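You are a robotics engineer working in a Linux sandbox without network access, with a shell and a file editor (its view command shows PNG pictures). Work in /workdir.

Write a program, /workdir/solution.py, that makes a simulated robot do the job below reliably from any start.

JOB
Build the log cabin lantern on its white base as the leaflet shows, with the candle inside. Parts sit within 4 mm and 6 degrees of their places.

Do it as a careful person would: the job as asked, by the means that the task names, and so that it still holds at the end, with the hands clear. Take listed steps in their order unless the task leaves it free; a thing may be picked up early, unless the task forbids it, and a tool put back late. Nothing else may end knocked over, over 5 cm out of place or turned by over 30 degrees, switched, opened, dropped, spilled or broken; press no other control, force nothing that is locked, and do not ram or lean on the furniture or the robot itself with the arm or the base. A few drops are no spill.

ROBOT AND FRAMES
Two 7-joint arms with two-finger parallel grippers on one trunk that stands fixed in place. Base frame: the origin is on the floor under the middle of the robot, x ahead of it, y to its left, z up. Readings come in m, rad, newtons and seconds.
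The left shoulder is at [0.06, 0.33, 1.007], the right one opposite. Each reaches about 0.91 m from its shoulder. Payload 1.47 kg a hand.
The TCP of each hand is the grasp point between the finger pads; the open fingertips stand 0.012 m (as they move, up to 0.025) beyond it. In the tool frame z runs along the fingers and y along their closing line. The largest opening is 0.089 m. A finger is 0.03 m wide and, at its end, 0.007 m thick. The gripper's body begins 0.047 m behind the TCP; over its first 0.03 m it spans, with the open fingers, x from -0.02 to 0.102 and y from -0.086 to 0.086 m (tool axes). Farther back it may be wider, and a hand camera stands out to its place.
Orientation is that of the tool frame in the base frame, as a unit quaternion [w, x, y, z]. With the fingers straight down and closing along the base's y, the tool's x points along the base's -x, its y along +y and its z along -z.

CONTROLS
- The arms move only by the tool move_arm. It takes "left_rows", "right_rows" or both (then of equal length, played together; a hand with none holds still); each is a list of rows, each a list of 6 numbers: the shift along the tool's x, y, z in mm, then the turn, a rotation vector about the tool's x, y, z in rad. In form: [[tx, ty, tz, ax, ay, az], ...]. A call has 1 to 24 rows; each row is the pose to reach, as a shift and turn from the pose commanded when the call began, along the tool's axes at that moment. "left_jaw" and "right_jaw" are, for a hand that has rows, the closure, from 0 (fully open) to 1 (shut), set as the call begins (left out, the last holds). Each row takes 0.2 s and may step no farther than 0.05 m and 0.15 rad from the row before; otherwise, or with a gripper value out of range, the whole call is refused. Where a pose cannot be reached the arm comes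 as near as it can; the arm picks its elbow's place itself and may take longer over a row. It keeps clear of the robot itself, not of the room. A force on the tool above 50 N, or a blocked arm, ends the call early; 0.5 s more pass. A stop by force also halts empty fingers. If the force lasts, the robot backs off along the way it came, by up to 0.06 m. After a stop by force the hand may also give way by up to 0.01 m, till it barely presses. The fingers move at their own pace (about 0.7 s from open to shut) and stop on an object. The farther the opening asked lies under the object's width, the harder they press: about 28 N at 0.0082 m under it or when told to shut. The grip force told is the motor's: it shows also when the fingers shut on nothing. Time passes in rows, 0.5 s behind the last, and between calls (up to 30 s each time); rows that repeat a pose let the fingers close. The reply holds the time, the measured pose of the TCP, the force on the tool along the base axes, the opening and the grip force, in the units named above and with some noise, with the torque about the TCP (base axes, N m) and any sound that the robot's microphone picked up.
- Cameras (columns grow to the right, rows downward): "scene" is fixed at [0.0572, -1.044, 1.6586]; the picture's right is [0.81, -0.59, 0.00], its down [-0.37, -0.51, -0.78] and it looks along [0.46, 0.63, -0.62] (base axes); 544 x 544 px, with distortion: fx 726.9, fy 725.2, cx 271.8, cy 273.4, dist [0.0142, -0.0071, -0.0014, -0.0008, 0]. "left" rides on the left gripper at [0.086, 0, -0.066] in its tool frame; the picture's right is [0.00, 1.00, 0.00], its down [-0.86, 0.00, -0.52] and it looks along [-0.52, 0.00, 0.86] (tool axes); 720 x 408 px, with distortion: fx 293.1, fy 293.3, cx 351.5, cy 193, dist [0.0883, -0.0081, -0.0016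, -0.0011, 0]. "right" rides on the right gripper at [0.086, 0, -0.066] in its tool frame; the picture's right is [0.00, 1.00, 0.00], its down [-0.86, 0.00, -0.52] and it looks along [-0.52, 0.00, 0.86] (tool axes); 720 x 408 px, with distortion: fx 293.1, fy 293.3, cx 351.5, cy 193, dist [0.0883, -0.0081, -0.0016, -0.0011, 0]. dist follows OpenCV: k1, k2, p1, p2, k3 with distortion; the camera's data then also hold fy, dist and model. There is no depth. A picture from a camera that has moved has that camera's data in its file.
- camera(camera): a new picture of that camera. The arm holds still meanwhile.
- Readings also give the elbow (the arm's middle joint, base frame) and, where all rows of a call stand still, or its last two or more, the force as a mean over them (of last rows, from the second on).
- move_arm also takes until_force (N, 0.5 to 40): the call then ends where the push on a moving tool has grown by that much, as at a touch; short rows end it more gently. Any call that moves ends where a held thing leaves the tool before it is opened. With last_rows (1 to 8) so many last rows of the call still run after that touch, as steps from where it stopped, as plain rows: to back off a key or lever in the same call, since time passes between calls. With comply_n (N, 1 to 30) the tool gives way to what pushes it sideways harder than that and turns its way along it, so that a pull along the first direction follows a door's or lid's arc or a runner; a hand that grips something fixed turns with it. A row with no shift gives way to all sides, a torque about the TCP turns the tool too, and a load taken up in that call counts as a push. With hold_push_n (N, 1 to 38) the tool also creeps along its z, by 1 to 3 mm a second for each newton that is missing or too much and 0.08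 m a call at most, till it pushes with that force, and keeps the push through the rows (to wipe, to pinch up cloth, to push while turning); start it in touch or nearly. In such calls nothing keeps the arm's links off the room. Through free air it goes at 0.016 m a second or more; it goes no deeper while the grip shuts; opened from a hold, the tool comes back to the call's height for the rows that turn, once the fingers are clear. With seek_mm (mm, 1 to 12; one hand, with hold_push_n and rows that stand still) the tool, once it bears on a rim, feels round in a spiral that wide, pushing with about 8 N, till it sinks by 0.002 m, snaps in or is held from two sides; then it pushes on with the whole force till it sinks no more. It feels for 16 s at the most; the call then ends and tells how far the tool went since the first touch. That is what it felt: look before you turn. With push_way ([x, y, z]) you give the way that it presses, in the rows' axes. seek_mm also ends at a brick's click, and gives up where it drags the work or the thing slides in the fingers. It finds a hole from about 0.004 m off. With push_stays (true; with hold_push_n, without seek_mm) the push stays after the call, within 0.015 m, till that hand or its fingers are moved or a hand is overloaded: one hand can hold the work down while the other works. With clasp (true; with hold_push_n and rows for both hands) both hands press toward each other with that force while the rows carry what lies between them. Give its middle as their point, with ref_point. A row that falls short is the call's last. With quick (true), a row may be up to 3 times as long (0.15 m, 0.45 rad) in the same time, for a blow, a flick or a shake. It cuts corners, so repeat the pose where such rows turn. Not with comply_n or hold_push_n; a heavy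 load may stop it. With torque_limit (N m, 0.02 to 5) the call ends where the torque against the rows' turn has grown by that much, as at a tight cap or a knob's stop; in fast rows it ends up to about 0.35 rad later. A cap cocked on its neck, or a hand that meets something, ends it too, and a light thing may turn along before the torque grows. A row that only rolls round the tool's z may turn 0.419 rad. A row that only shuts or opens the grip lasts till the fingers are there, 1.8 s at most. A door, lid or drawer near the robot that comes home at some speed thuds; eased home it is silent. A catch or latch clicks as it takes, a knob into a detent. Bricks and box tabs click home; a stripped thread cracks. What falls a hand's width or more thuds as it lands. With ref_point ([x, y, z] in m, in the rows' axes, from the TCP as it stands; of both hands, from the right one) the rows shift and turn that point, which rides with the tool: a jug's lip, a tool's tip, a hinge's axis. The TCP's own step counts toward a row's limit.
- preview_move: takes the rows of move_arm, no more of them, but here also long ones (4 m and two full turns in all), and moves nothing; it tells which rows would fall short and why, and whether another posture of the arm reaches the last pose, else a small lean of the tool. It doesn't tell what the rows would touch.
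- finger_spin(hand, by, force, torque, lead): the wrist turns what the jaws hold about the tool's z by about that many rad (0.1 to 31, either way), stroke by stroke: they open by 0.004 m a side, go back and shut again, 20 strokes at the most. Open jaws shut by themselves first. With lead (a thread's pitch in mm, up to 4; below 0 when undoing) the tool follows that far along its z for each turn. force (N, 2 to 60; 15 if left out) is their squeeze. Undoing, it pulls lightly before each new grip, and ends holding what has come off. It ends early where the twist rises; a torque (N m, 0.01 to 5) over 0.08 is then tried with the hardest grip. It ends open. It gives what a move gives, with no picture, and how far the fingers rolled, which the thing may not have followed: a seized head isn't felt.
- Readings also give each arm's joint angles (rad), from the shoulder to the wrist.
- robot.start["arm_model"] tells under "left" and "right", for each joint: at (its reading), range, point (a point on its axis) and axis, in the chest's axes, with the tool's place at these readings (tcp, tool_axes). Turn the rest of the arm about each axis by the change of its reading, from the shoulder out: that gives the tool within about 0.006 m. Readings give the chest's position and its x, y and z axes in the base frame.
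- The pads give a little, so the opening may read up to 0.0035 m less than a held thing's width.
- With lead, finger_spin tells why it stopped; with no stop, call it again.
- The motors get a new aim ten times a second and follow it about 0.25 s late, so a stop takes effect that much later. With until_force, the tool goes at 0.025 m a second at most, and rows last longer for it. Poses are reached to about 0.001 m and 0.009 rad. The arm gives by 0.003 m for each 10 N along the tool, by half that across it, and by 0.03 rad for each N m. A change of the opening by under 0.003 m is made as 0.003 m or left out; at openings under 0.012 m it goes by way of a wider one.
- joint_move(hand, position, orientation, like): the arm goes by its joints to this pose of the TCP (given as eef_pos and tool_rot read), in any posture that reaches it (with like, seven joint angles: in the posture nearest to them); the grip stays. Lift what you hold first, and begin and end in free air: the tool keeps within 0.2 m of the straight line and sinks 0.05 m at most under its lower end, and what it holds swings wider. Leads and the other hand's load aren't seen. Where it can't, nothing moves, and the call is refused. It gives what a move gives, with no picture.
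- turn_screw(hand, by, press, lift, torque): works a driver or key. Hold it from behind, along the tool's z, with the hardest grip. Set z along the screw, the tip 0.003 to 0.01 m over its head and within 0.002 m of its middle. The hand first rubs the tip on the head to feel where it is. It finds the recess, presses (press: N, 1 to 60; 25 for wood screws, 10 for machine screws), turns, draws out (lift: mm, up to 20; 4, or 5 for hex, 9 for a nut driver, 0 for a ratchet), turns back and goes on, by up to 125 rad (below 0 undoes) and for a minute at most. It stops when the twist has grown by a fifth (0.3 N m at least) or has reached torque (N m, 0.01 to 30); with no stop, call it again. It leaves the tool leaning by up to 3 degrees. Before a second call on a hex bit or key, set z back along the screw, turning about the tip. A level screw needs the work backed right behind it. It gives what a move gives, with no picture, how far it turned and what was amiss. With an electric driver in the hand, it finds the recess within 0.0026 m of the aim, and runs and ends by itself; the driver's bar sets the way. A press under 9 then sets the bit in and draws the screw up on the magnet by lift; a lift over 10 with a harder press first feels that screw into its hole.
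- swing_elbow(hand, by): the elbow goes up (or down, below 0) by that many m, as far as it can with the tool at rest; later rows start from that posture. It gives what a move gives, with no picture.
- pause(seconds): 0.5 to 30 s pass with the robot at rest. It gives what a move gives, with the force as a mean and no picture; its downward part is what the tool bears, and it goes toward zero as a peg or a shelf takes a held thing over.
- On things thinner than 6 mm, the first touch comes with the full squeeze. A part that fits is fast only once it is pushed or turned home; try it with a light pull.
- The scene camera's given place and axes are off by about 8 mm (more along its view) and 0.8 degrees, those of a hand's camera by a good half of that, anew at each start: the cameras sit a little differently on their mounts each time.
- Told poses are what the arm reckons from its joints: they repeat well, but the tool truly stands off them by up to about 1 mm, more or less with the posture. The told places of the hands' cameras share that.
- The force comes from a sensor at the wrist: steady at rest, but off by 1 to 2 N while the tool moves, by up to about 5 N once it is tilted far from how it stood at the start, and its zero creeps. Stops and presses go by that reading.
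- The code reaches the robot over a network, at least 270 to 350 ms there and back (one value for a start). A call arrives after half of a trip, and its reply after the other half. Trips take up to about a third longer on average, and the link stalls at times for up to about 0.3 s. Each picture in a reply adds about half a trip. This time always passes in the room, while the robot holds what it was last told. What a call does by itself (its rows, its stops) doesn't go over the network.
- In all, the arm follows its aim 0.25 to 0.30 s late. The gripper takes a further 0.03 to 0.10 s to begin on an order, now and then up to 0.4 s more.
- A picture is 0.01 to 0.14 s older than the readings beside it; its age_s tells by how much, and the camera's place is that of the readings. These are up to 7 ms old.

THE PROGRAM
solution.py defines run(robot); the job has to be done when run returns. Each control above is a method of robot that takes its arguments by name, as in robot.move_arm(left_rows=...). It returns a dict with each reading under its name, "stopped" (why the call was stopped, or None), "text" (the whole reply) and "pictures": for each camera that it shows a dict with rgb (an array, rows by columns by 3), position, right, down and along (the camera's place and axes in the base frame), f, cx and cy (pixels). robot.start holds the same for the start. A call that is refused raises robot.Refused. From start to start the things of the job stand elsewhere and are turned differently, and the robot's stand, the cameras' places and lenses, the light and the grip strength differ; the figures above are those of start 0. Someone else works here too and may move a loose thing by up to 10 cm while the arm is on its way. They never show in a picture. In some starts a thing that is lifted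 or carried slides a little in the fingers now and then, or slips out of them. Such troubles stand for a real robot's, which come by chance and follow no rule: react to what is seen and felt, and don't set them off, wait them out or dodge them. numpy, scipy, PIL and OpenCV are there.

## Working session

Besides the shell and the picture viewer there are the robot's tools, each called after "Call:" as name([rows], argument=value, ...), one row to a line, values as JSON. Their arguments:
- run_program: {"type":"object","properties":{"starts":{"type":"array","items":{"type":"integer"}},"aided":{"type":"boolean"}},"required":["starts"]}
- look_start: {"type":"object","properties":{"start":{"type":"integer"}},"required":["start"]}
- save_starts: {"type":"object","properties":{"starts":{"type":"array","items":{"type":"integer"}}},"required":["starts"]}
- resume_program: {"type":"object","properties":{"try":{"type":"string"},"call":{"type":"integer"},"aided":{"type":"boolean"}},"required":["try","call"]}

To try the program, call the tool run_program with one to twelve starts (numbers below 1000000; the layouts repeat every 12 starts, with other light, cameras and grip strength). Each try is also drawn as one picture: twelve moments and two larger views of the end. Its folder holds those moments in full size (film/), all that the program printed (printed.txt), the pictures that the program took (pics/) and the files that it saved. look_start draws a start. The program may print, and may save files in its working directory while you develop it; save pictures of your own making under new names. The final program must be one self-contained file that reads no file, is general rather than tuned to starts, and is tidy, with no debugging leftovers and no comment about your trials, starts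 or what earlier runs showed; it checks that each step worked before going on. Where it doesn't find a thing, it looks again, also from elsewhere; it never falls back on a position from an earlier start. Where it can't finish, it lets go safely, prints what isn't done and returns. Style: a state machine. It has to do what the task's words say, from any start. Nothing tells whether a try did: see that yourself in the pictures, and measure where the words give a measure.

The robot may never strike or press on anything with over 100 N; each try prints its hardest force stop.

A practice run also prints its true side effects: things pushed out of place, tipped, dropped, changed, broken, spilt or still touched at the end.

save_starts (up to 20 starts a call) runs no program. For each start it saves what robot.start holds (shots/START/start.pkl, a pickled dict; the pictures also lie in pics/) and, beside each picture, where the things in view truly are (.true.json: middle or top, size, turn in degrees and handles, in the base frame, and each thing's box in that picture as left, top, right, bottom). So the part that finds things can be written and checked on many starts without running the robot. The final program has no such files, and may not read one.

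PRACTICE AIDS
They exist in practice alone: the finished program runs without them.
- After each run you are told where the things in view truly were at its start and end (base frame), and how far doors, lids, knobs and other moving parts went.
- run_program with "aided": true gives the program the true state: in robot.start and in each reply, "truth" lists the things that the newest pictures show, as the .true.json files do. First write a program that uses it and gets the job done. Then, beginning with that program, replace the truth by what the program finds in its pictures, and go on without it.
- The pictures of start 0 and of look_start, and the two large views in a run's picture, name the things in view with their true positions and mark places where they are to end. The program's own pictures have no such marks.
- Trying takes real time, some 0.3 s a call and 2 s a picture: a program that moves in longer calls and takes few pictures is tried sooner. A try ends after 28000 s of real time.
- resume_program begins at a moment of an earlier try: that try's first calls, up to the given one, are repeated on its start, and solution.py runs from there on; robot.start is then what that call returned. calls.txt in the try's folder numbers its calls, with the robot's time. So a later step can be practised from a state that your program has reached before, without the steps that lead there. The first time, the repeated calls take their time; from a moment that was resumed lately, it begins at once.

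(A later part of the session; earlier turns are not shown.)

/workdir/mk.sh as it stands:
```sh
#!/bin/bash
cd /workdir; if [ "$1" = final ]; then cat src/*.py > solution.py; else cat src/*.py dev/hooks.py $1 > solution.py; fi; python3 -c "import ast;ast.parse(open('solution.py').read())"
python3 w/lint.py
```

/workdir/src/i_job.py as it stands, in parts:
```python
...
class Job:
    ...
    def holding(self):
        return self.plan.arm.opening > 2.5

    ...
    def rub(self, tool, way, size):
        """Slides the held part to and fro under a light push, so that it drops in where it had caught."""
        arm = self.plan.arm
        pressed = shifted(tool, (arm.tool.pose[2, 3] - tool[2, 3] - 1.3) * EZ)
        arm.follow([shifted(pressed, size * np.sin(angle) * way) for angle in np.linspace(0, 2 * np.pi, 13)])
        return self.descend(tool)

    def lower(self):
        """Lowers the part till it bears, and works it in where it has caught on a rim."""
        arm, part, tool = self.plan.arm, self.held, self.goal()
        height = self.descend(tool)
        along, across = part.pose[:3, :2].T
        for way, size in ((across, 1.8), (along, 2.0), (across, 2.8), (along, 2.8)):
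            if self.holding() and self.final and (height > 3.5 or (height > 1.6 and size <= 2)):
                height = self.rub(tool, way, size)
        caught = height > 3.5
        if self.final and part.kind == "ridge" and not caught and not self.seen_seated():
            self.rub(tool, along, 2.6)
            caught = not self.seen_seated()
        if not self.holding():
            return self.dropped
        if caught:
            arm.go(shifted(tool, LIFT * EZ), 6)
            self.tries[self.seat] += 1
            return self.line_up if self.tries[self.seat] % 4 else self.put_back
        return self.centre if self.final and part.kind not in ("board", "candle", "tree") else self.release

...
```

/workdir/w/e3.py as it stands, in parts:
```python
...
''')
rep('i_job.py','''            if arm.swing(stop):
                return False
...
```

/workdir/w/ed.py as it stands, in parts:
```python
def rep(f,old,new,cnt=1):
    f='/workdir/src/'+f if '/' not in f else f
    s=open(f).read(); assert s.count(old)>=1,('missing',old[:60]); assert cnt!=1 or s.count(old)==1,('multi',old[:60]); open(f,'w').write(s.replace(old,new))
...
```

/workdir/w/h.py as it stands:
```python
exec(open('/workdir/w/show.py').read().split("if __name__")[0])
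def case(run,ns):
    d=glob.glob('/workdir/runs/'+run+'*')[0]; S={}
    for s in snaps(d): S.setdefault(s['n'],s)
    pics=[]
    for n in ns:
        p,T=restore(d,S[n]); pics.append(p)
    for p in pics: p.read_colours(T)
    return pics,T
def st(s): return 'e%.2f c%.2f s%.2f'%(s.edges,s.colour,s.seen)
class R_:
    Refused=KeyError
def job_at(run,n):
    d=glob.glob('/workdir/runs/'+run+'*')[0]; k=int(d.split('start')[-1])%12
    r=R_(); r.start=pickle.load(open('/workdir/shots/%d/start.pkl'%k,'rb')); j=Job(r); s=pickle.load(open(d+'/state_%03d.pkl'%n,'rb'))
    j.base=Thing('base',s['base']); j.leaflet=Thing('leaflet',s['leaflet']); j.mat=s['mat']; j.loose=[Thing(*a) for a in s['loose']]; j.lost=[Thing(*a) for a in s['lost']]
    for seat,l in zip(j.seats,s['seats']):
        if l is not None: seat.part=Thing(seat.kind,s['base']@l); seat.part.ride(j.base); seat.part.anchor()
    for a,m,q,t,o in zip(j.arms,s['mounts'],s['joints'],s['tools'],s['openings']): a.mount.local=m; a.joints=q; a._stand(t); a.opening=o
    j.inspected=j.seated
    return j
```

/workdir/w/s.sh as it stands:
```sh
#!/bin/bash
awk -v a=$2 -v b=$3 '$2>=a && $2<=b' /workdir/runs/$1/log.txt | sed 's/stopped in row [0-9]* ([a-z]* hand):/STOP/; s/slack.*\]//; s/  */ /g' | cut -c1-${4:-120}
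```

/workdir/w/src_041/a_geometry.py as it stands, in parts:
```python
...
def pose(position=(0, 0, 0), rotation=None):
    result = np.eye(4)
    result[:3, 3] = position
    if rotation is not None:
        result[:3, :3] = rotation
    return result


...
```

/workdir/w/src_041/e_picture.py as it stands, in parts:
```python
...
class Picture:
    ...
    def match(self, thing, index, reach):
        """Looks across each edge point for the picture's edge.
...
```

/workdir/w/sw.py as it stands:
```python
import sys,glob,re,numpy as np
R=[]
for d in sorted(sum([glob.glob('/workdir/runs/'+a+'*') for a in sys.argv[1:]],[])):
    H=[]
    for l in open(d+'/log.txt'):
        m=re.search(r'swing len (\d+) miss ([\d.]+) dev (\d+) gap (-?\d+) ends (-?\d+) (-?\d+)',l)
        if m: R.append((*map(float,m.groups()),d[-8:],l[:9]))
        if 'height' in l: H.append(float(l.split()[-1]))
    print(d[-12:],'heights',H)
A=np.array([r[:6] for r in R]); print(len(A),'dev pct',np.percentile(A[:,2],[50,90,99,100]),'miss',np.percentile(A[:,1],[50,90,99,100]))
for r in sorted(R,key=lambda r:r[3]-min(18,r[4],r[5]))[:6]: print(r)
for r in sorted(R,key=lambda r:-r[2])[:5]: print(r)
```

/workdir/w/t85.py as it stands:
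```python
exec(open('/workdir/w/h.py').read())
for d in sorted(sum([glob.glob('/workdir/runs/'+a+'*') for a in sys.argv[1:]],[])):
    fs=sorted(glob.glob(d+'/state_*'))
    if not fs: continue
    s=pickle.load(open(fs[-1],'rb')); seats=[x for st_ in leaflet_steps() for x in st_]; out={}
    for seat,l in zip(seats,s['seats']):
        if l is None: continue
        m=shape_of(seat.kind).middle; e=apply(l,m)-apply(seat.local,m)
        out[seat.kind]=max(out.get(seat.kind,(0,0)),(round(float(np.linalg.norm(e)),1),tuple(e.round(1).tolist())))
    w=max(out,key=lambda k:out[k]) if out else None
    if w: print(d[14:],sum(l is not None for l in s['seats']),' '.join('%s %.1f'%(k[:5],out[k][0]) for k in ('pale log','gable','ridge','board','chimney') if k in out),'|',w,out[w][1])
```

```bash
cd /workdir && python3 w/sum.py 042 -q | cut -c1-150; python3 w/t85.py 042; python3 w/sw.py 042 2>&1 | tail -14
```

```text
== 042_start130 1045 482  The lantern is built.
     139 53 see dark log e0.94 c0.71 s0.64 moved [-23.9 -18.1 -0.1 -0.1 0. 1.2] 
   worst seat 0.9 inspected 1.3
== 042_start131 1030 469  The lantern is built.
     84 28 see candle e0.88 c0.74 s1.00 moved [-45.1 10.2 0.1 0.1 0.4 6.4] 
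   worst seat 1.7 inspected 2.1
== 042_start132 1295 574  The lantern is built.
     246 103 move r 6 [ 573.5 -232. 806.2] F [-0.2 0.9 0.2] w0.0 stopped in row 6 (right hand): the held thing left the tool; the commanded pose is no
     246 103 DROPPED
     258 110 gather upright [('short log', ([ 581.2, -231.3, 750.8]), ([0., 0., 1.]), 'e0.80 c0.90')]
     353 154 lose pale log [536. 198.6 739.7]
     353 154 see pale log e0.29 c0.43 s0.75 moved [23.2 -1.3 -0.2 -0. 0.1 0. ] LOST pale log
     388 170 gather upright [('pale log', ([540.4, 160.9, 750.5]), ([0., 0., 1.]), 'e0.79 c0.94')]
     445 194 move l 6 [747.7 219. 804. ] F [0.2 0. 0.4] w0.0 stopped in row 6 (left hand): the held thing left the tool; the commanded pose is now the
     445 194 DROPPED
     489 214 gather upright [('pale log', ([749.1, 215.1, 750.7]), ([0., 0., 1.]), 'e0.74 c0.93')]
     657 290 move r 6 [587.2 209.4 811.3] F [-1.5 1.4 0.7] w0.0 stopped in row 6 (right hand): the held thing left the tool; the commanded pose is now
     657 290 DROPPED
     675 298 gather upright [('pale log', ([591.5, 235.8, 750.7]), ([-0., -0., 1.]), 'e0.77 c0.92')]
     794 351 see gable e0.61 c0.79 s0.98 moved [-0.6 0.1 -4.4 -0.1 -0.2 -0. ] 
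      heights 2.0 2.0 1.8  815 358  gable [643
      heights 2.2 2.0 1.9 1218 542  chimney [8
   worst seat 1.4 inspected 1.3
== 042_start133 1129 507  The lantern is built.
      heights 2.6 2.7 0.1  114  41  candle [52
      heights 1.8 1.1  641 286  gable [ 80
     798 359 move r 6 [548.2 -78.7 814.4] F [-1.4 0.6 0.5] w0.0 stopped in row 6 (right hand): the held thing left the tool; the commanded pose is now
     798 359 DROPPED
     829 375 gather upright [('board', ([546.1, -77.1, 750.9]), ([-0., -0., 1.]), 'e0.70 c0.84')]
      heights 9.3 -1.1 1012 456  tree [ 634
      heights 2.0 1.9 1.9 1054 476  chimney [8
   worst seat 1.1 inspected 1.6
== 042_start134 1161 517  The lantern is built.
     646 286 see gable e0.80 c0.79 s0.95 moved [ 0.1 -0.1 -3.2 0.2 0. 0.1] 
     706 314 see ridge e0.43 c0.82 s0.78 moved [-2. 1.3 -5.9 -2.2 2.6 -3.2] 
     711 316 see ridge e0.80 c0.77 s0.79 moved [ 1.4 -1.3 4.7 0.4 -2.3 -0.8] 
     827 371 join r 0 [552.7 -87.2 849.7] F [ 0.2 -0.4 0.4] w0.0 stopped (right hand): the held thing left the tool; the commanded pose is now the mea
     827 371 DROPPED
     859 387 gather upright [('board', ([561.3, -86.6, 750.9]), ([ 0., -0., 1.]), 'e0.66 c0.84')]
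      heights 1.6 1.7 1.1 1084 486  chimney [8
   worst seat 1.5 inspected 2.1
== 042_start135 1071 484  The lantern is built.
     217 89 see short log e0.82 c0.84 s0.86 moved [-37.9 -9.2 0.2 0.1 -0.1 0.6] 
      heights 1.6 1.5  330 142  pale log [
      heights 2.2 2.3 1.9  996 452  chimney [7
   worst seat 1.3 inspected 1.6
== 042_start136 1086 486  The lantern is built.
      heights 2.7 0.5  105  38  candle [53
     585 266 see gable e0.84 c0.81 s0.98 moved [-0.1 -0. -6.4 0.1 -0.2 -0.1] 
     590 268 see gable e0.75 c0.76 s0.99 moved [-0.1 0.1 -5. 0. -0.9 -0. ] 
      heights 2.1 1.6 1.6  609 275  gable [606
     737 333 see ridge e0.79 c0.83 s1.61 moved [ 0.5 -0.4 -3.6 -0.2 -1.1 0.1] 
      heights 2.1 1.9 1.9 1007 454  chimney [7
      heights 11.4 1.1 1047 471  tree [ 593
   worst seat 1.1 inspected 1.5
== 042_start137 1098 499  The lantern is built.
     306 139 see pale log e0.96 c-0.39 s0.53 moved [ 4.1 -47.4 0.3 0.2 -0.2 0.5] 
     336 157 lose pale log [744.8 239.5 739.2]
     336 157 see pale log e0.00 c-0.87 s1.00 moved [0. 0. 0. 0. 0. 0.] LOST pale log
     351 164 gather upright [('pale log', ([629.9, 249.6, 751.3]), ([-0. , -0.7, 0.8]), 'e0.81 c0.91')]
      heights -4.0  719 329  ridge [ 91
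   worst seat 1.3 inspected 1.3
== 042_start138 1086 479  The lantern is built.
      heights 1.8 -0.0  108  39  candle [58
      heights 1.8 1.8 1.9  463 204  short log 
      heights 2.0 1.8 2.1 1009 448  chimney [7
   worst seat 1.2 inspected 1.5
== 042_start139 1037 484  The lantern is built.
     176 75 see dark log e0.82 c0.65 s0.84 moved [-0.5 -0.5 -3.1 0.5 0.2 -0.1] 
      heights 2.2 1.9 2.0  963 453  chimney [8
   worst seat 1.7 inspected 1.6
== 042_start140 1082 492  The lantern is built.
     954 436 see chimney e0.00 c0.00 s0.00 moved [-33. -28.4 0. 0. 0. 2.6] 
     954 436 lose chimney [757.3 367.8 739.9]
     966 443 gather upright [('chimney', ([796.2, 487.8, 758. ]), ([0., 0., 1.]), 'e0.70 c0.54')]
      heights 3.1 3.1 3.0 1008 461  chimney [7
   worst seat 1.1 inspected 1.7
== 042_start141 1044 476  The lantern is built.
     514 235 BASE [ 1.4 0. -0. -0. 0. 0. ]
      heights 4.7 0.1  528 240  pale log [
     769 351 see board e0.89 c0.72 s0.71 moved [-5.4 -0.6 0.3 -0.2 -0.4 -0.1] 
   worst seat 1.7 inspected 2.3
042_start130 19 pale  1.1 gable 0.6 ridge 0.5 board 1.2 chimn 1.0 | board (-0.6, -1.0, 0.2)
042_start131 19 pale  0.9 gable 0.8 ridge 0.5 board 2.2 chimn 0.3 | board (-1.8, 0.3, -1.2)
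042_start132 19 pale  0.8 gable 1.2 ridge 0.7 board 1.4 chimn 0.9 | short log (-0.2, 1.5, 0.3)
042_start133 19 pale  1.0 gable 1.0 ridge 1.3 board 1.7 chimn 1.6 | board (-0.9, -1.4, 0.2)
042_start134 19 pale  1.4 gable 0.9 ridge 1.7 board 1.7 chimn 2.1 | chimney (-1.8, -1.1, 0.2)
042_start135 19 pale  0.6 gable 1.1 ridge 1.4 board 1.7 chimn 1.6 | board (-1.1, -1.3, 0.2)
042_start136 19 pale  0.6 gable 0.9 ridge 0.9 board 1.2 chimn 1.5 | chimney (-0.4, -1.4, 0.3)
042_start137 19 pale  0.7 gable 1.2 ridge 0.5 board 1.3 chimn 0.7 | board (-0.5, 1.1, 0.4)
042_start138 19 pale  0.9 gable 0.9 ridge 0.3 board 1.5 chimn 0.9 | board (1.1, 0.9, 0.6)
042_start139 19 pale  0.7 gable 1.1 ridge 0.4 board 1.4 chimn 0.4 | board (-1.1, 0.9, 0.1)
042_start140 19 pale  0.8 gable 1.0 ridge 1.4 board 1.8 chimn 1.7 | board (-1.5, -1.0, 0.2)
042_start141 19 pale  1.8 gable 0.9 ridge 0.9 board 1.5 chimn 1.2 | pale log (1.6, -0.8, -0.2)
042_start140 heights [0.4, 0.1, -0.6, 0.1, 0.7, -0.0, -0.9, 0.7, 0.9, 1.3, 0.4, 0.1, 0.8, -0.3, -0.5, -0.9, 0.4, -0.7, -0.4, 3.1, 3.1, 3.0, 0.1]
042_start141 heights [-0.8, 0.3, -0.8, -0.2, 1.5, 0.1, 0.0, -0.1, 0.3, 1.3, 4.7, 0.1, 0.7, 0.9, -0.3, 0.4, 0.7, 0.0, 0.6, -0.8, 1.5, -0.3]
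1570 dev pct [ 2.  6. 12. 15.] miss [0.02 0.05 0.09 0.12]
(774.0, 0.01, 2.0, 16.0, 40.0, 29.0, 'start134', ' 333 142 ')
(1002.0, 0.06, 2.0, 17.0, 18.0, 40.0, 'start132', ' 752 332 ')
(966.0, 0.01, 1.0, 17.0, 40.0, 29.0, 'start134', ' 510 224 ')
(706.0, 0.02, 1.0, 17.0, 40.0, 28.0, 'start137', ' 542 253 ')
(951.0, 0.03, 1.0, 17.0, 18.0, 40.0, 'start141', ' 441 200 ')
(955.0, 0.01, 1.0, 17.0, 17.0, 40.0, 'start131', ' 443 201 ')
(3586.0, 0.05, 15.0, 22.0, 10.0, 40.0, 'start132', ' 717 316 ')
(3611.0, 0.05, 15.0, 32.0, 11.0, 40.0, 'start139', ' 158  65 ')
(3639.0, 0.04, 15.0, 21.0, 9.0, 40.0, 'start139', ' 497 230 ')
(3644.0, 0.04, 14.0, 24.0, 9.0, 40.0, 'start131', ' 326 144 ')
(3643.0, 0.04, 14.0, 24.0, 11.0, 40.0, 'start131', ' 496 226 ')
```

```bash
cd /workdir && w/s.sh 042_start140 448 468 150; python3 - <<'E'
import glob,re,collections,numpy as np
H=collections.defaultdict(list)
for d in sorted(glob.glob('/workdir/runs/04*')+glob.glob('/workdir/runs/03[0789]*')):
    kind=None; last=None
    for l in open(d+'/log.txt'):
        b=l[8:].strip()
        if b.startswith('plan'):
            m=re.match(r'plan (.*?) \[',b); kind=m and 'final' in b and m[1]
        if b.startswith('height'): last=float(b[7:])
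        if b=='RELEASE' and kind and last is not None: H[kind].append(last); last=None
for k,v in H.items(): print(k,len(v),np.percentile(v,[0,5,50,95,100]).round(1))
E
```

```text
 978 448 move l 10 [790.2 491.2 789.6] F [ 0.2 0.1 -1. ] w37.1 
 979 449 move l 2 [791.2 490.7 791.9] F [ 0.2 0. -0.7] w37.1 
 980 450 move l 1 [791.2 490.8 791.8] F [ 0.4 0. -0.7] w27.5 
 980 450 CARRY
 982 451 move l 6 [791.3 491.4 831.8] F [ 0.1 0.2 -1.2] w27.5 
 984 452 join l 0 [791.1 489.6 862.3] F [ 0. 0.6 -0.8] w27.5 
 987 453 join l 0 [718.6 -22.3 977.5] F [-0.2 -0.1 -1.2] w27.5 
 987 453 swing len 908 miss 0.01 dev 1 gap 21 ends 40 27
 987 453 LINE_UP
 987 454 see chimney e0.74 c0.03 s0.97 moved [-0.3 0.4 -1.1 -0.2 0.1 0. ] 
 991 455 move l 8 [717.7 -22. 953.2] F [ 0.3 -0.1 -1.1] w27.5 
 991 456 see chimney e0.72 c0.03 s0.97 moved [-0.3 0.4 -1.2 -0.2 0.1 0. ] 
 991 456 LOWER
 997 457 move l 15 [718.3 -21.8 939.5] F [ 0.2 -0.2 0. ] w27.5 STOP the force on the tool changed by as much as was asked; the 
 997 457 height 3.1
1000 458 move l 13 [717.8 -21.5 939.5] F [0.1 0. 1.6] w27.5 
1002 459 move l 6 [717.9 -20.8 939.5] F [ 0.5 -0.1 0.2] w27.5 STOP the force on the tool changed by as much as was asked; the c
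1002 459 height 3.1
1006 460 move l 13 [717.1 -20.6 939.3] F [0.5 0. 1.9] w27.5 
1008 461 move l 6 [718.4 -20.8 939.4] F [-0.2 -0.1 0. ] w27.5 STOP the force on the tool changed by as much as was asked; the c
1008 461 height 3.0
1008 461 CENTRE
1008 461 RELEASE
1009 462 move l 1 [718.5 -20.8 939.3] F [ 0. 0.3 -1. ] w38.1 
1011 463 move l 4 [718.2 -20.7 969.4] F [-0.1 0.1 -0.9] w38.1 
1011 464 see chimney e0.62 c0.41 s1.00 moved [-0.7 1. 0. -0. -0. 0.1] 
1011 464 seated chimney [ 0.1 1.1 0.1 -0. -0. -0. ]
1011 464 CHOOSE
1011 464 plan tree [ 543.6 -468.6 739.8] final [ 668.1 -162.5 755.7] right z [ -0. 2. -10.] [ -0. 2. -10.] w 34 at [ 0.8 -2.9 57.7] cost 0.3 cpu 0.1
1011 464 APPROACH
1014 465 join l 0 [717.3 -22.7 998.7] F [ 0.1 0. -0.9] w38.1 
1018 466 join l 0 [449.9 449.9 979.1] F [-0.2 -0.2 -0.1] w38.1 
1018 466 swing len 3027 miss 0.02 dev 6 gap 40 ends 40 40
1020 467 join r 0 [ 497.1 -461.7 994.3] F [-0.5 0.7 -0.9] w43.2 
1020 467 swing len 559 miss 0.01 dev 1 gap 40 ends 40 40
1022 468 join r 0 [ 544.3 -472.2 847.2] F [-1.2 0.7 -1. ] w43.2 
1022 468 swing len 1049 miss 0.02 dev 2 gap 16 ends 40 13
candle 42 [-1.1 -0.8 -0.   1.   1. ]
dark log 84 [-1.9 -1.1 -0.2  0.9  3.5]
short log 177 [-1.3 -0.4  0.4  2.2  6.4]
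pale log 171 [-2.2 -0.8  0.2  1.5  4.3]
gable 86 [-1.2 -0.1  0.7  1.8  3.9]
ridge 41 [-1.7 -0.2  0.2  0.8 14. ]
board 81 [-1.9 -1.6  0.   1.   2. ]
tree 79 [-1.4 -1.  -0.2  0.4  1.1]
chimney 40 [0.3 1.  1.8 2.8 3.4]
```

```bash
cd /workdir && python3 - <<'E'
exec(open('w/ed.py').read())
rep('i_job.py','''        along, across = part.pose[:3, :2].T
        for way, size in ((across, 1.8), (along, 2.0), (across, 2.8), (along, 2.8)):
            if self.holding() and self.final and (height > 3.5 or (height > 1.6 and size <= 2)):
                height = self.rub(tool, way, size)
        caught = height > 3.5
''','''        along, across = part.pose[:3, :2].T
        doubtful, too_high = (3.2, 7) if part.kind == "chimney" else (1.6, 3.5)
        for way, size in ((across, 1.8), (along, 2.0), (across, 2.8), (along, 2.8)):
            if self.holding() and self.final and height > (doubtful if size <= 2 else too_high):
                height = self.rub(tool, way, size)
        caught = height > too_high
''')
E
./mk.sh final; cat src/a_geometry.py src/e_picture.py
```

```text
defined twice []
unused []
long [] lines 2432
import itertools
from collections import Counter
from dataclasses import dataclass
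from functools import cached_property, lru_cache

import cv2
import numpy as np
from scipy import ndimage
from scipy.spatial import ConvexHull
from scipy.spatial.transform import Rotation

# --------------------------------------------------------------------------------------
# Poses (4 x 4 matrices; all lengths in this program are in mm)
# --------------------------------------------------------------------------------------

EX, EY, EZ = np.eye(3)


def unit(v):
    return v / np.maximum(np.linalg.norm(v, axis=-1, keepdims=True), 1e-12)


def pose(position=(0, 0, 0), rotation=None):
    result = np.eye(4)
    result[:3, 3] = position
    if rotation is not None:
        result[:3, :3] = rotation
    return result


def turn(axis, degrees):
    return pose(rotation=cv2.Rodrigues(np.radians(degrees) * np.asarray(axis, float))[0])


def inverse(t):
    return pose(-t[:3, :3].T @ t[:3, 3], t[:3, :3].T)


def apply(t, points):
    return points @ t[:3, :3].T + t[:3, 3]


def to_twist(t):
    """A pose as its shift (mm) and its rotation vector (rad)."""
    return np.r_[t[:3, 3], Rotation.from_matrix(t[:3, :3]).as_rotvec()]


def from_twist(twist):
    return pose(twist[:3], cv2.Rodrigues(np.array(twist[3:], float))[0])


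def from_twists(twists):
    result = np.tile(np.eye(4), (len(twists), 1, 1))
    result[:, :3, :3], result[:, :3, 3] = Rotation.from_rotvec(twists[:, 3:]).as_matrix(), twists[:, :3]
    return result


def spread(shift, degrees):
    """Sizes of a twist's six parts, from mm and degrees (one number or three of each)."""
    return np.r_[np.broadcast_to(shift, 3), np.radians(np.broadcast_to(degrees, 3))]


def between(a, b, share):
    return a @ from_twist(share * to_twist(inverse(a) @ b))


def apart(a, b):
    """Distance (mm) and angle (degrees) between two poses."""
    cosine = (np.sum(a[:3, :3] * b[:3, :3]) - 1) / 2
    return np.linalg.norm(a[:3, 3] - b[:3, 3]), np.degrees(np.arccos(np.clip(cosine, -1, 1)))


def shifted(t, by):
    return pose(by) @ t


def heading(t):
    return np.degrees(np.arctan2(t[1, 0], t[0, 0]))


# --------------------------------------------------------------------------------------
# Shapes: unions of convex solids, with the edges that a camera can see on them
# --------------------------------------------------------------------------------------

MAT, WHITE, PALE, DARK, RED, GREEN, CREAM, GREY, BLACK = range(9)


class Solid:
    """The convex hull of some points, in one colour."""

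    def __init__(self, points, colour):
        points = np.asarray(points, float)
        hull = ConvexHull(points)
        _, first, face = np.unique(np.round(hull.equations, 4) + 0.0, axis=0,
                                   return_index=True, return_inverse=True)
        face = face.ravel()
        self.colour = colour
        self.corners = points[hull.vertices]
        self.normals, self.offsets = hull.equations[first, :3], hull.equations[first, 3]
        self.middle = (self.corners.min(0) + self.corners.max(0)) / 2
        self.radius = np.linalg.norm(self.corners - self.middle, axis=1).max()
        self._points, self._hull, self._face = points, hull, face

    def edges(self):
        """Each edge's two ends and the normals of the two faces that meet there."""
        hull, face = self._hull, self._face
        return [(*self._points[np.delete(hull.simplices[i], k)], *self.normals[face[[i, j]]])
                for i, beside in enumerate(hull.neighbors) for k, j in enumerate(beside)
                if j > i and face[i] != face[j]]

    def scatter(self, area, chance):
        """Points all over the surface, one for each such area, beside their normals."""
        a, b, c = self._points[self._hull.simplices].transpose(1, 0, 2)
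        sizes = np.linalg.norm(np.cross(b - a, c - a), axis=1) / 2
        i = np.searchsorted(np.cumsum(sizes), np.arange(area / 2, sizes.sum(), area))
        u, v = np.sort(chance.random((2, len(i), 1)), axis=0)
        return np.c_[u * a[i] + (v - u) * b[i] + (1 - v) * c[i], self.normals[self._face[i]]]

    def distance(self, points):
        """Signed distance of points from the solid (a little short beside its edges)."""
        return (points @ self.normals.T + self.offsets).max(-1)

    def entry(self, eye, rays, skin=0.0):
        """Where each ray from the eye enters the solid, in ray lengths (inf where it misses)."""
        rate = rays @ self.normals.T
        rate[np.abs(rate) < 1e-9] = 1e-9
        cut = -(self.normals @ eye + self.offsets - skin) / rate
        near = np.where(rate < 0, cut, -np.inf).max(1)
        far = np.where(rate > 0, cut, np.inf).min(1)
        return np.where((near < far) & (far > 0), near, np.inf)


class Shape:
    """Solids, and marks (closed lines on a face, each with that face's normal).
    Of a rounded shape only the contour shows.

    Its edge points and skin points are shuffled, so the first few of them are a fair sample.
    """

    SPACING = 2.0
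    SHARP = np.cos(np.radians(35))

    def __init__(self, solids, marks=(), rounded=False):
        self.solids = solids
        self.corners = np.vstack([s.corners for s in solids])
        self.middle = (self.corners.min(0) + self.corners.max(0)) / 2
        self.radius = np.linalg.norm(self.corners - self.middle, axis=1).max()
        rows = [self._true_edges(solid) for solid in solids]
        for line, normal in marks:
            samples = self._sample([(a, b, normal, normal) for a, b in zip(line, np.roll(line, 1, 0))])
            rows.append(np.c_[samples, np.ones(len(samples)), np.full(len(samples), BLACK)])
        chance = np.random.default_rng(0)
        rows = chance.permutation(np.vstack(rows))
        self.points, self.tangents, self.left, self.right = np.split(rows[:, :12], 4, axis=1)
        self.sharp, self.edge_colours = (rows[:, 12] > 0) & (not rounded), rows[:, 13].astype(int)
        rows = []
        for solid in solids:
            skin = solid.scatter(max(3, self.radius / 10), chance)
            bare = self.distance(skin[:, :3] + 0.3 * skin[:, 3:]) > 0.1
            rows.append(np.c_[skin, np.full(len(skin), solid.colour)][bare])
        rows = chance.permutation(np.vstack(rows))
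        self.skin, self.facing, self.colours = rows[:, :3], rows[:, 3:6], rows[:, 6].astype(int)
        self.colour = np.bincount(self.colours).argmax()
        self.cloud = np.vstack([self.corners, self.points[self.sharp][::2], self.skin[::2]])

    def _sample(self, edges):
        rows = []
        for a, b, left, right in edges:
            count = max(1, round(np.linalg.norm(b - a) / self.SPACING))
            points = a + np.outer((np.arange(count) + 0.5) / count, b - a)
            rows.append(np.c_[points, np.tile(np.r_[unit(b - a), left, right], (count, 1))])
        return np.vstack(rows)

    def _true_edges(self, solid):
        """The solid's edges, less those that a neighbour buries or continues flush."""
        rows = self._sample(solid.edges())
        points, left, right = rows[:, :3], rows[:, 6:9], rows[:, 9:12]
        sharp = np.sum(left * right, 1) < self.SHARP
        others = [s for s in self.solids if s is not solid]
        kin = [s for s in others if s.colour == solid.colour]

        def filled(way, among):
            probes = points + 0.25 * unit(way)
            return np.any([s.distance(probes) < 0 for s in among] + [np.zeros(len(points), bool)], axis=0)

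        outside = filled(left + right, others)
        flush = (filled(left - 0.4 * right, kin) | filled(right - 0.4 * left, kin)) & ~outside
        buried = filled(left - right, others) & filled(right - left, others) & outside
        keep = np.where(sharp, ~flush & ~buried, ~outside)
        return np.c_[rows, sharp, np.full(len(rows), solid.colour)][keep]

    def distance(self, points):
        return np.min([s.distance(points) for s in self.solids], axis=0)


def box(x, y, z):
    return np.array(list(itertools.product(x, y, z)), float)


def rounded_box(x, y, z, radius):
    angles = np.radians([0, 30, 60, 90])
    ball = radius * np.array([(np.cos(a) * np.cos(b), np.sin(a) * np.cos(b), np.sin(b))
                              for a in angles for b in angles[:3]] + [(0, 0, 1)])
    signs = box(*[(-1, 1)] * 3)
    return np.vstack([corner + sign * (ball - radius) for corner, sign in zip(box(x, y, z), signs)])


def circle(radius, z, at=(0, 0), sides=32):
    a = np.arange(sides) * 2 * np.pi / sides
    return np.c_[at[0] + radius * np.cos(a), at[1] + radius * np.sin(a), np.full(sides, z)]


def turned(profile, at=(0, 0), sides=32):
    """Points of a round body from its (radius, z) profile."""
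    return np.vstack([circle(radius, z, at, sides) for radius, z in profile])


def prism(profile, half):
    """Points of a slab with this (x, z) profile."""
    return np.array([(x, y, z) for x, z in profile for y in (-half, half)], float)


# --------------------------------------------------------------------------------------
# Pictures, and fitting the parts' edges to them
# --------------------------------------------------------------------------------------

TABLE = 740.0
WORK_AREA = np.array([(500, -620), (1000, -620), (1000, 560), (500, 560)])
WIDE_REACH = 7  # pixels; farther than this, edges are sought by colour instead of by contrast


def within(points, polygon, margin=0):
    """Which points lie, seen from above, that far inside an anticlockwise convex polygon."""
    outward = unit((np.roll(polygon, -1, 0) - polygon)[:, ::-1] * [1.0, -1.0])
    return np.all(points[..., :2] @ outward.T < np.sum(polygon * outward, 1) - margin, axis=-1)


@lru_cache(maxsize=None)
def pixel_rays(lens, height, width):
    """The rays of every second pixel, in the camera's frame, with z = 1."""
    fx, fy, cx, cy, *distortion = lens
    grid = np.mgrid[0:height:2, 0:width:2][::-1].reshape(2, -1).T.astype(float)
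    flat = cv2.undistortPoints(grid[:, None], np.array([[fx, 0, cx], [0, fy, cy], [0, 0, 1]]),
                               np.array(distortion))[:, 0]
    return np.c_[flat, np.ones(len(flat))].reshape((height + 1) // 2, -1, 3)


class Picture:
    """A hand camera's picture.

    `tool` and `mount` are guesses of the hand's pose and of how the camera sits off its
    place on it; `robot` lists (guess, solids) of the robot's parts that may be in view.
    """

    def __init__(self, data, tool, mount, robot):
        self.smooth = cv2.GaussianBlur(data["rgb"].astype(np.float32), (0, 0), 0.6)
        self.size = self.smooth.shape[:2]
        self.lens = (data["f"], data.get("fy", data["f"]), data["cx"], data["cy"], *data.get("dist", [0] * 5))
        self.tool, self.mount, self.robot = tool, mount, robot
        self.odds = None

    @cached_property
    def grain(self):
        """Edge directions as double angles, near full length where the edge is clear."""
        across, down = (cv2.Sobel(self.smooth, -1, *order, scale=1 / 8) for order in ((1, 0), (0, 1)))
        tensor = cv2.GaussianBlur(np.dstack([(across * across).sum(2), (down * down).sum(2),
                                             (across * down).sum(2)]), (0, 0), 0.9)
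        xx, yy, xy = tensor.transpose(2, 0, 1)
        return np.dstack([xx - yy, 2 * xy]) / (xx + yy + 60)[..., None]

    @property
    def pose(self):
        return self.tool.pose @ self.mount.local @ CAMERA

    @property
    def rays(self):
        return pixel_rays(self.lens, *self.size)

    def project(self, points):
        """Pixels of points given in the camera's frame, and which of them are in view."""
        fx, fy, cx, cy, k1, k2, p1, p2, k3 = self.lens
        depth = np.maximum(points[..., 2], 1)
        x, y = points[..., 0] / depth, points[..., 1] / depth
        r = np.minimum(x * x + y * y, 4)
        gain = 1 + r * (k1 + r * (k2 + r * k3))
        u = fx * (x * gain + 2 * p1 * x * y + p2 * (r + 2 * x * x)) + cx
        v = fy * (y * gain + 2 * p2 * x * y + p1 * (r + 2 * y * y)) + cy
        inside = (depth > 20) & (u > 3) & (u < self.size[1] - 4) & (v > 3) & (v < self.size[0] - 4)
        return np.stack([u, v], -1), inside

    def pixels(self, points):
        return self.project(apply(inverse(self.pose), points))

    def ground(self, height):
        """Where the rays of every second pixel meet the level plane at this height."""
        rays = self.rays @ self.pose[:3, :3].T
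        return self.pose[:3, 3] + rays * (height - self.pose[2, 3]) / np.minimum(rays[..., 2:], -0.01)

    def read_colours(self, things):
        """Sets the odds (-1 to 1) of each colour at every second pixel, judged against the grey mat."""
        logs = np.log(cv2.GaussianBlur(self.smooth, (0, 0), 0.8)[::2, ::2] + 4)
        unknown = self.render(things)[1] == MAT
        bare = unknown & (np.ptp(logs, axis=2) < 0.3) & (logs[..., 1] > 3.8)
        near, glaring = bare & within(self.ground(TABLE), WORK_AREA), logs[..., 0] > np.log(248)
        logs -= np.median(logs[near if near.sum() > 300 else bare | (bare.sum() < 300)], axis=0)
        red, blue, light = logs[..., 0] - logs[..., 1], logs[..., 2] - logs[..., 1], logs.mean(2)
        red = np.where(glaring, np.maximum(red, -0.55 * blue), red)
        grey = np.minimum(0.11 - np.abs(red), 0.12 - np.abs(blue))
        mat = (bare & (grey > 0) & (np.abs(light) < 0.35)).astype(np.float32)
        lighter = light - cv2.GaussianBlur(light * mat, (0, 0), 14) / (cv2.GaussianBlur(mat, (0, 0), 14) + 0.01)
        brown = red + blue - 0.12 * light
        margins = {MAT: [grey, (0.25 - np.abs(lighter)) / 2],
                   WHITE: [0.15 - np.abs(red), blue + 0.1, (light - 0.3) / 3],
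                   PALE: [red - 0.16, -brown, 0.55 - red],
                   DARK: [red - 0.18, brown, 0.62 - red],
                   RED: [red - 0.55, brown],
                   GREEN: [-0.09 - red],
                   CREAM: [red + 0.06, 0.2 - red, -0.06 - blue, (light + 0.35) / 3],
                   GREY: [grey, np.maximum(lighter - 0.1, -0.03) / 3, (0.65 - light) / 3],
                   BLACK: [(-0.6 - light) / 3]}
        self.odds = np.array([np.clip(np.min(margins[colour], axis=0) / 0.05, -1, 1)
                              for colour in sorted(margins)], np.float32)
        patches = ndimage.label((self.odds[[GREY, CREAM, WHITE]].max(0) > 0) & unknown)[0]
        self.odds[GREY][(patches > 0) & (np.bincount(patches.ravel())[patches] > 2000)] = -0.2

    def _solids(self, things):
        """Each solid that can hide something, with its pose in the camera's frame, a margin and its owner."""
        into = inverse(self.pose)
        for place, solids, margin, owner in ([(guess.pose, solids, 1.5, -1) for guess, solids in self.robot]
                                             + [(t.pose, t.shape.solids, -0.08, i) for i, t in enumerate(things)]):
            for solid in solids:
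                yield solid, into @ place, margin, owner

    def hidden(self, points, things):
        points = apply(inverse(self.pose), points)
        lengths, ways = np.linalg.norm(points, axis=1), unit(points)
        result = np.zeros(len(points), bool)
        for solid, place, margin, _ in self._solids(things):
            middle = apply(place, solid.middle)
            near = np.flatnonzero(~result & (middle @ middle - (ways @ middle) ** 2 < (solid.radius + 3) ** 2))
            if len(near):
                entry = solid.entry(inverse(place)[:3, 3], ways[near] @ place[:3, :3], margin)
                result[near] = entry < lengths[near] - 0.3
        return result

    def render(self, things):
        """Depth, colour and owner (an index into the things) of what is known, at every second pixel."""
        depth, colour, owner = (np.full(self.rays.shape[:2], value) for value in (np.inf, MAT, -1))
        for solid, place, margin, index in self._solids(things):
            corners = apply(place, solid.corners)
            if corners[:, 2].max() < 10:
                continue
            outline = self.project(corners)[0] / 2
            low, high = (np.clip(v, 0, 9999).astype(int) for v in (outline.min(0) - 9, outline.max(0) + 10))
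            window = np.s_[low[1]:high[1], low[0]:high[0]]
            rays = self.rays[window]
            if rays.size:
                entry = solid.entry(inverse(place)[:3, 3], rays.reshape(-1, 3) @ place[:3, :3],
                                    max(margin, 0.6)).reshape(rays.shape[:2])
                nearer = entry < depth[window]
                depth[window][nearer] = entry[nearer]
                colour[window][nearer], owner[window][nearer] = solid.colour, index
        return depth, colour, owner

    def agreement(self, things):
        """For each thing: the sum of the odds of its colours where it should show, and that area."""
        _, colour, owner = self.render(things)
        shown = (owner >= 0) & (colour != MAT)
        odds = np.take_along_axis(self.odds, colour[None], 0)[0]
        return np.array([np.bincount(owner[shown], weights, len(things)) for weights in (odds[shown], None)])

    def outlines(self, things, others=()):
        """For each thing, the indices of its edge points that should show."""
        found = []
        for thing in things:
            shape = thing.shape
            way = apply(inverse(thing.pose), self.pose[:3, 3]) - shape.points
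            left, right = np.sum(way * shape.left, 1), np.sum(way * shape.right, 1)
            index = np.flatnonzero((left * right < 0) | (shape.sharp & (left > 0) & (right > 0)))
            found.append(index[self.pixels(apply(thing.pose, shape.points[index]))[1]])
        points = np.vstack([apply(t.pose, t.shape.points[i]) for t, i in zip(things, found)])
        hidden = self.hidden(points, [*things, *(t for t in others if t not in things)])
        return [i[~h] for i, h in zip(found, np.split(hidden, np.cumsum([len(i) for i in found])))]

    def match(self, thing, index, reach):
        """Looks across each edge point for the picture's edge.

        Gives the points, how their pixels move across the edge per mm, the offsets found and weights.
        """
        place = thing.pose
        points = apply(place, thing.shape.points[index])
        pixels = self.pixels(points)[0]
        slopes = np.stack([self.pixels(points + 0.1 * axis)[0] - pixels for axis in np.eye(3)], 2) / 0.1
        along = np.einsum("nij,nj->ni", slopes, thing.shape.tangents[index] @ place[:3, :3].T)
        length, along = np.linalg.norm(along, axis=1), unit(along)
        across = along[:, ::-1] * [1, -1]
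        slopes = np.einsum("ni,nij->nj", across, slopes)
        steps = np.arange(-reach - 1, reach + 1.01, 0.5)
        line = pixels[:, None] + steps[:, None] * across[:, None]
        if reach > WIDE_REACH:
            contrast = self._colour_drops(thing, index, line, slopes)
        else:
            profile = sum(cv2.remap(self.smooth, (line + k * along[:, None]).astype(np.float32), None,
                                    cv2.INTER_CUBIC, borderMode=cv2.BORDER_REPLICATE) for k in (-1, 0, 1)) / 3
            contrast = np.linalg.norm(profile[:, 2:] - profile[:, :-2], axis=2)
        steps = steps[2:-2]
        before, here, after = contrast[:, :-2], contrast[:, 1:-1], contrast[:, 2:]
        peaks = np.where((here >= before) & (here > after), np.sqrt(here), 0) * np.exp(-1.2 * (steps / reach) ** 2)
        best = np.arange(len(index)), peaks.argmax(1)
        bow = np.minimum(before[best] - 2 * here[best] + after[best], -1e-6)
        offsets = steps[best[1]] + 0.25 * np.clip((before[best] - after[best]) / bow, -1, 1)
        weights = np.clip((here[best] - 4) / 10, 0, 1) * (peaks[best] > 0) * np.minimum(1, length / 1.5)
        return points, slopes, offsets, weights

    def _colour_drops(self, thing, index, line, slopes):
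        """Along lines across a thing's contour: how sharply its own colour ends there, going outward."""
        shape, into = thing.shape, inverse(thing.pose)
        way = apply(into, self.pose[:3, 3]) - shape.points[index]
        contour = np.sum(way * shape.left[index], 1) * np.sum(way * shape.right[index], 1) < 0
        outward = np.sign(np.sum(slopes @ into[:3, :3].T * (shape.left + shape.right)[index], 1)) * contour
        u, v = np.clip(line / 2 + 0.5, 0, np.array(self.odds.shape[:0:-1]) - 1).astype(int).transpose(2, 0, 1)
        odds = ndimage.gaussian_filter1d(self.odds[shape.edge_colours[index, None], v, u], 4, axis=1)
        return np.maximum(60 * outward[:, None] * (odds[:, :-2] - odds[:, 2:]), 0)


def leverage(frame, points, slopes):
    """How pixels move with a twist of the frame that carries the points."""
    slopes = slopes @ frame[:3, :3]
    return np.c_[slopes, np.cross(apply(inverse(frame), points), slopes)]


def fit(pictures, things, free, reaches=(5, 3, 2, 1.5, 1.5), others=()):
    """Moves the guesses in `free`, each within about its spread, till the things' edges lie on
    the pictures' edges."""
    columns = {guess: 6 * i + np.arange(6) for i, guess in enumerate(free)}
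    origins = {guess: inverse(guess.local if guess.nominal is None else guess.nominal) for guess in free}
    prior = np.concatenate(list(free.values())) ** -2.0
    for turn_number, reach in enumerate(reaches):
        if turn_number % 3 == 0:
            outlines = [picture.outlines(things, others) for picture in pictures]
        normal = np.diag(prior)
        pull = -prior * np.concatenate([to_twist(origins[guess] @ guess.local) for guess in free])
        for picture, indices in zip(pictures, outlines):
            for thing, index in zip(things, indices):
                frames = [(guess, guess.pose, 1) for guess in thing.lineage if guess is not picture.tool]
                frames += [(picture.tool, picture.tool.pose, -1)] * (picture.tool not in thing.lineage)
                frames += [(picture.mount, picture.tool.pose @ picture.mount.local, -1)]
                frames = [entry for entry in frames if entry[0] in free]
                if len(index) < 5 or not frames:
                    continue
                points, slopes, offsets, weights = picture.match(thing, index, reach)
                weights = weights / (1 + (offsets / (0.3 * reach)) ** 2)
                rows = np.hstack([sign * leverage(frame, points, slopes) for _, frame, sign in frames])
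                used = np.concatenate([columns[guess] for guess, _, _ in frames])
                normal[np.ix_(used, used)] += rows.T @ (rows * weights[:, None])
                pull[used] += rows.T @ (weights * offsets)
        step = np.linalg.solve(normal, pull)
        for guess in free:
            guess.local = guess.local @ from_twist(step[columns[guess]])
```

```bash
cd /workdir && python3 - <<'E'
s=open('src/a_geometry.py').read()
head='''"""Builds the log cabin lantern on its white base, in the leaflet's order.

The kit's parts are modelled as convex solids and found by fitting their edges and colours to the
hand cameras' pictures. `Job` is the state machine; for each part it goes through

    choose -> approach -> grasp -> carry -> line_up -> lower -> centre -> release

and it inspects the cabin after each of the leaflet's steps. A part that has been moved, has slipped
or sits badly is sought again and placed anew.
"""

'''
open('src/a_geometry.py','w').write(head+s)
E
./mk.sh final; cp -r src w/src_final; grep -nE "open\(|pickle|print\(|import " solution.py; tail -5 solution.py; md5sum solution.py
```

```text
defined twice []
unused []
long [] lines 2443
12:import itertools
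13:from collections import Counter
14:from dataclasses import dataclass
15:from functools import cached_property, lru_cache
17:import cv2
18:import numpy as np
19:from scipy import ndimage
20:from scipy.spatial import ConvexHull
21:from scipy.spatial.transform import Rotation
1768:def footprint(thing, x, y):
1789:            print("Stopped:", trouble)
1792:        print("Not in place: " + ", ".join(missing) if missing else "The lantern is built.")
1827:            result &= ~within(points, footprint(self.leaflet, (12, 400), (-215, 215)))
2159:        outline = footprint(self.base, (-145, 145), (-85, 85))
2439:            print("The hands could not be parked:", trouble)
            print("The hands could not be parked:", trouble)


def run(robot):
    Job(robot).run()
d5efe1cc75cf7f91d3d1e739735aa533  solution.py
```

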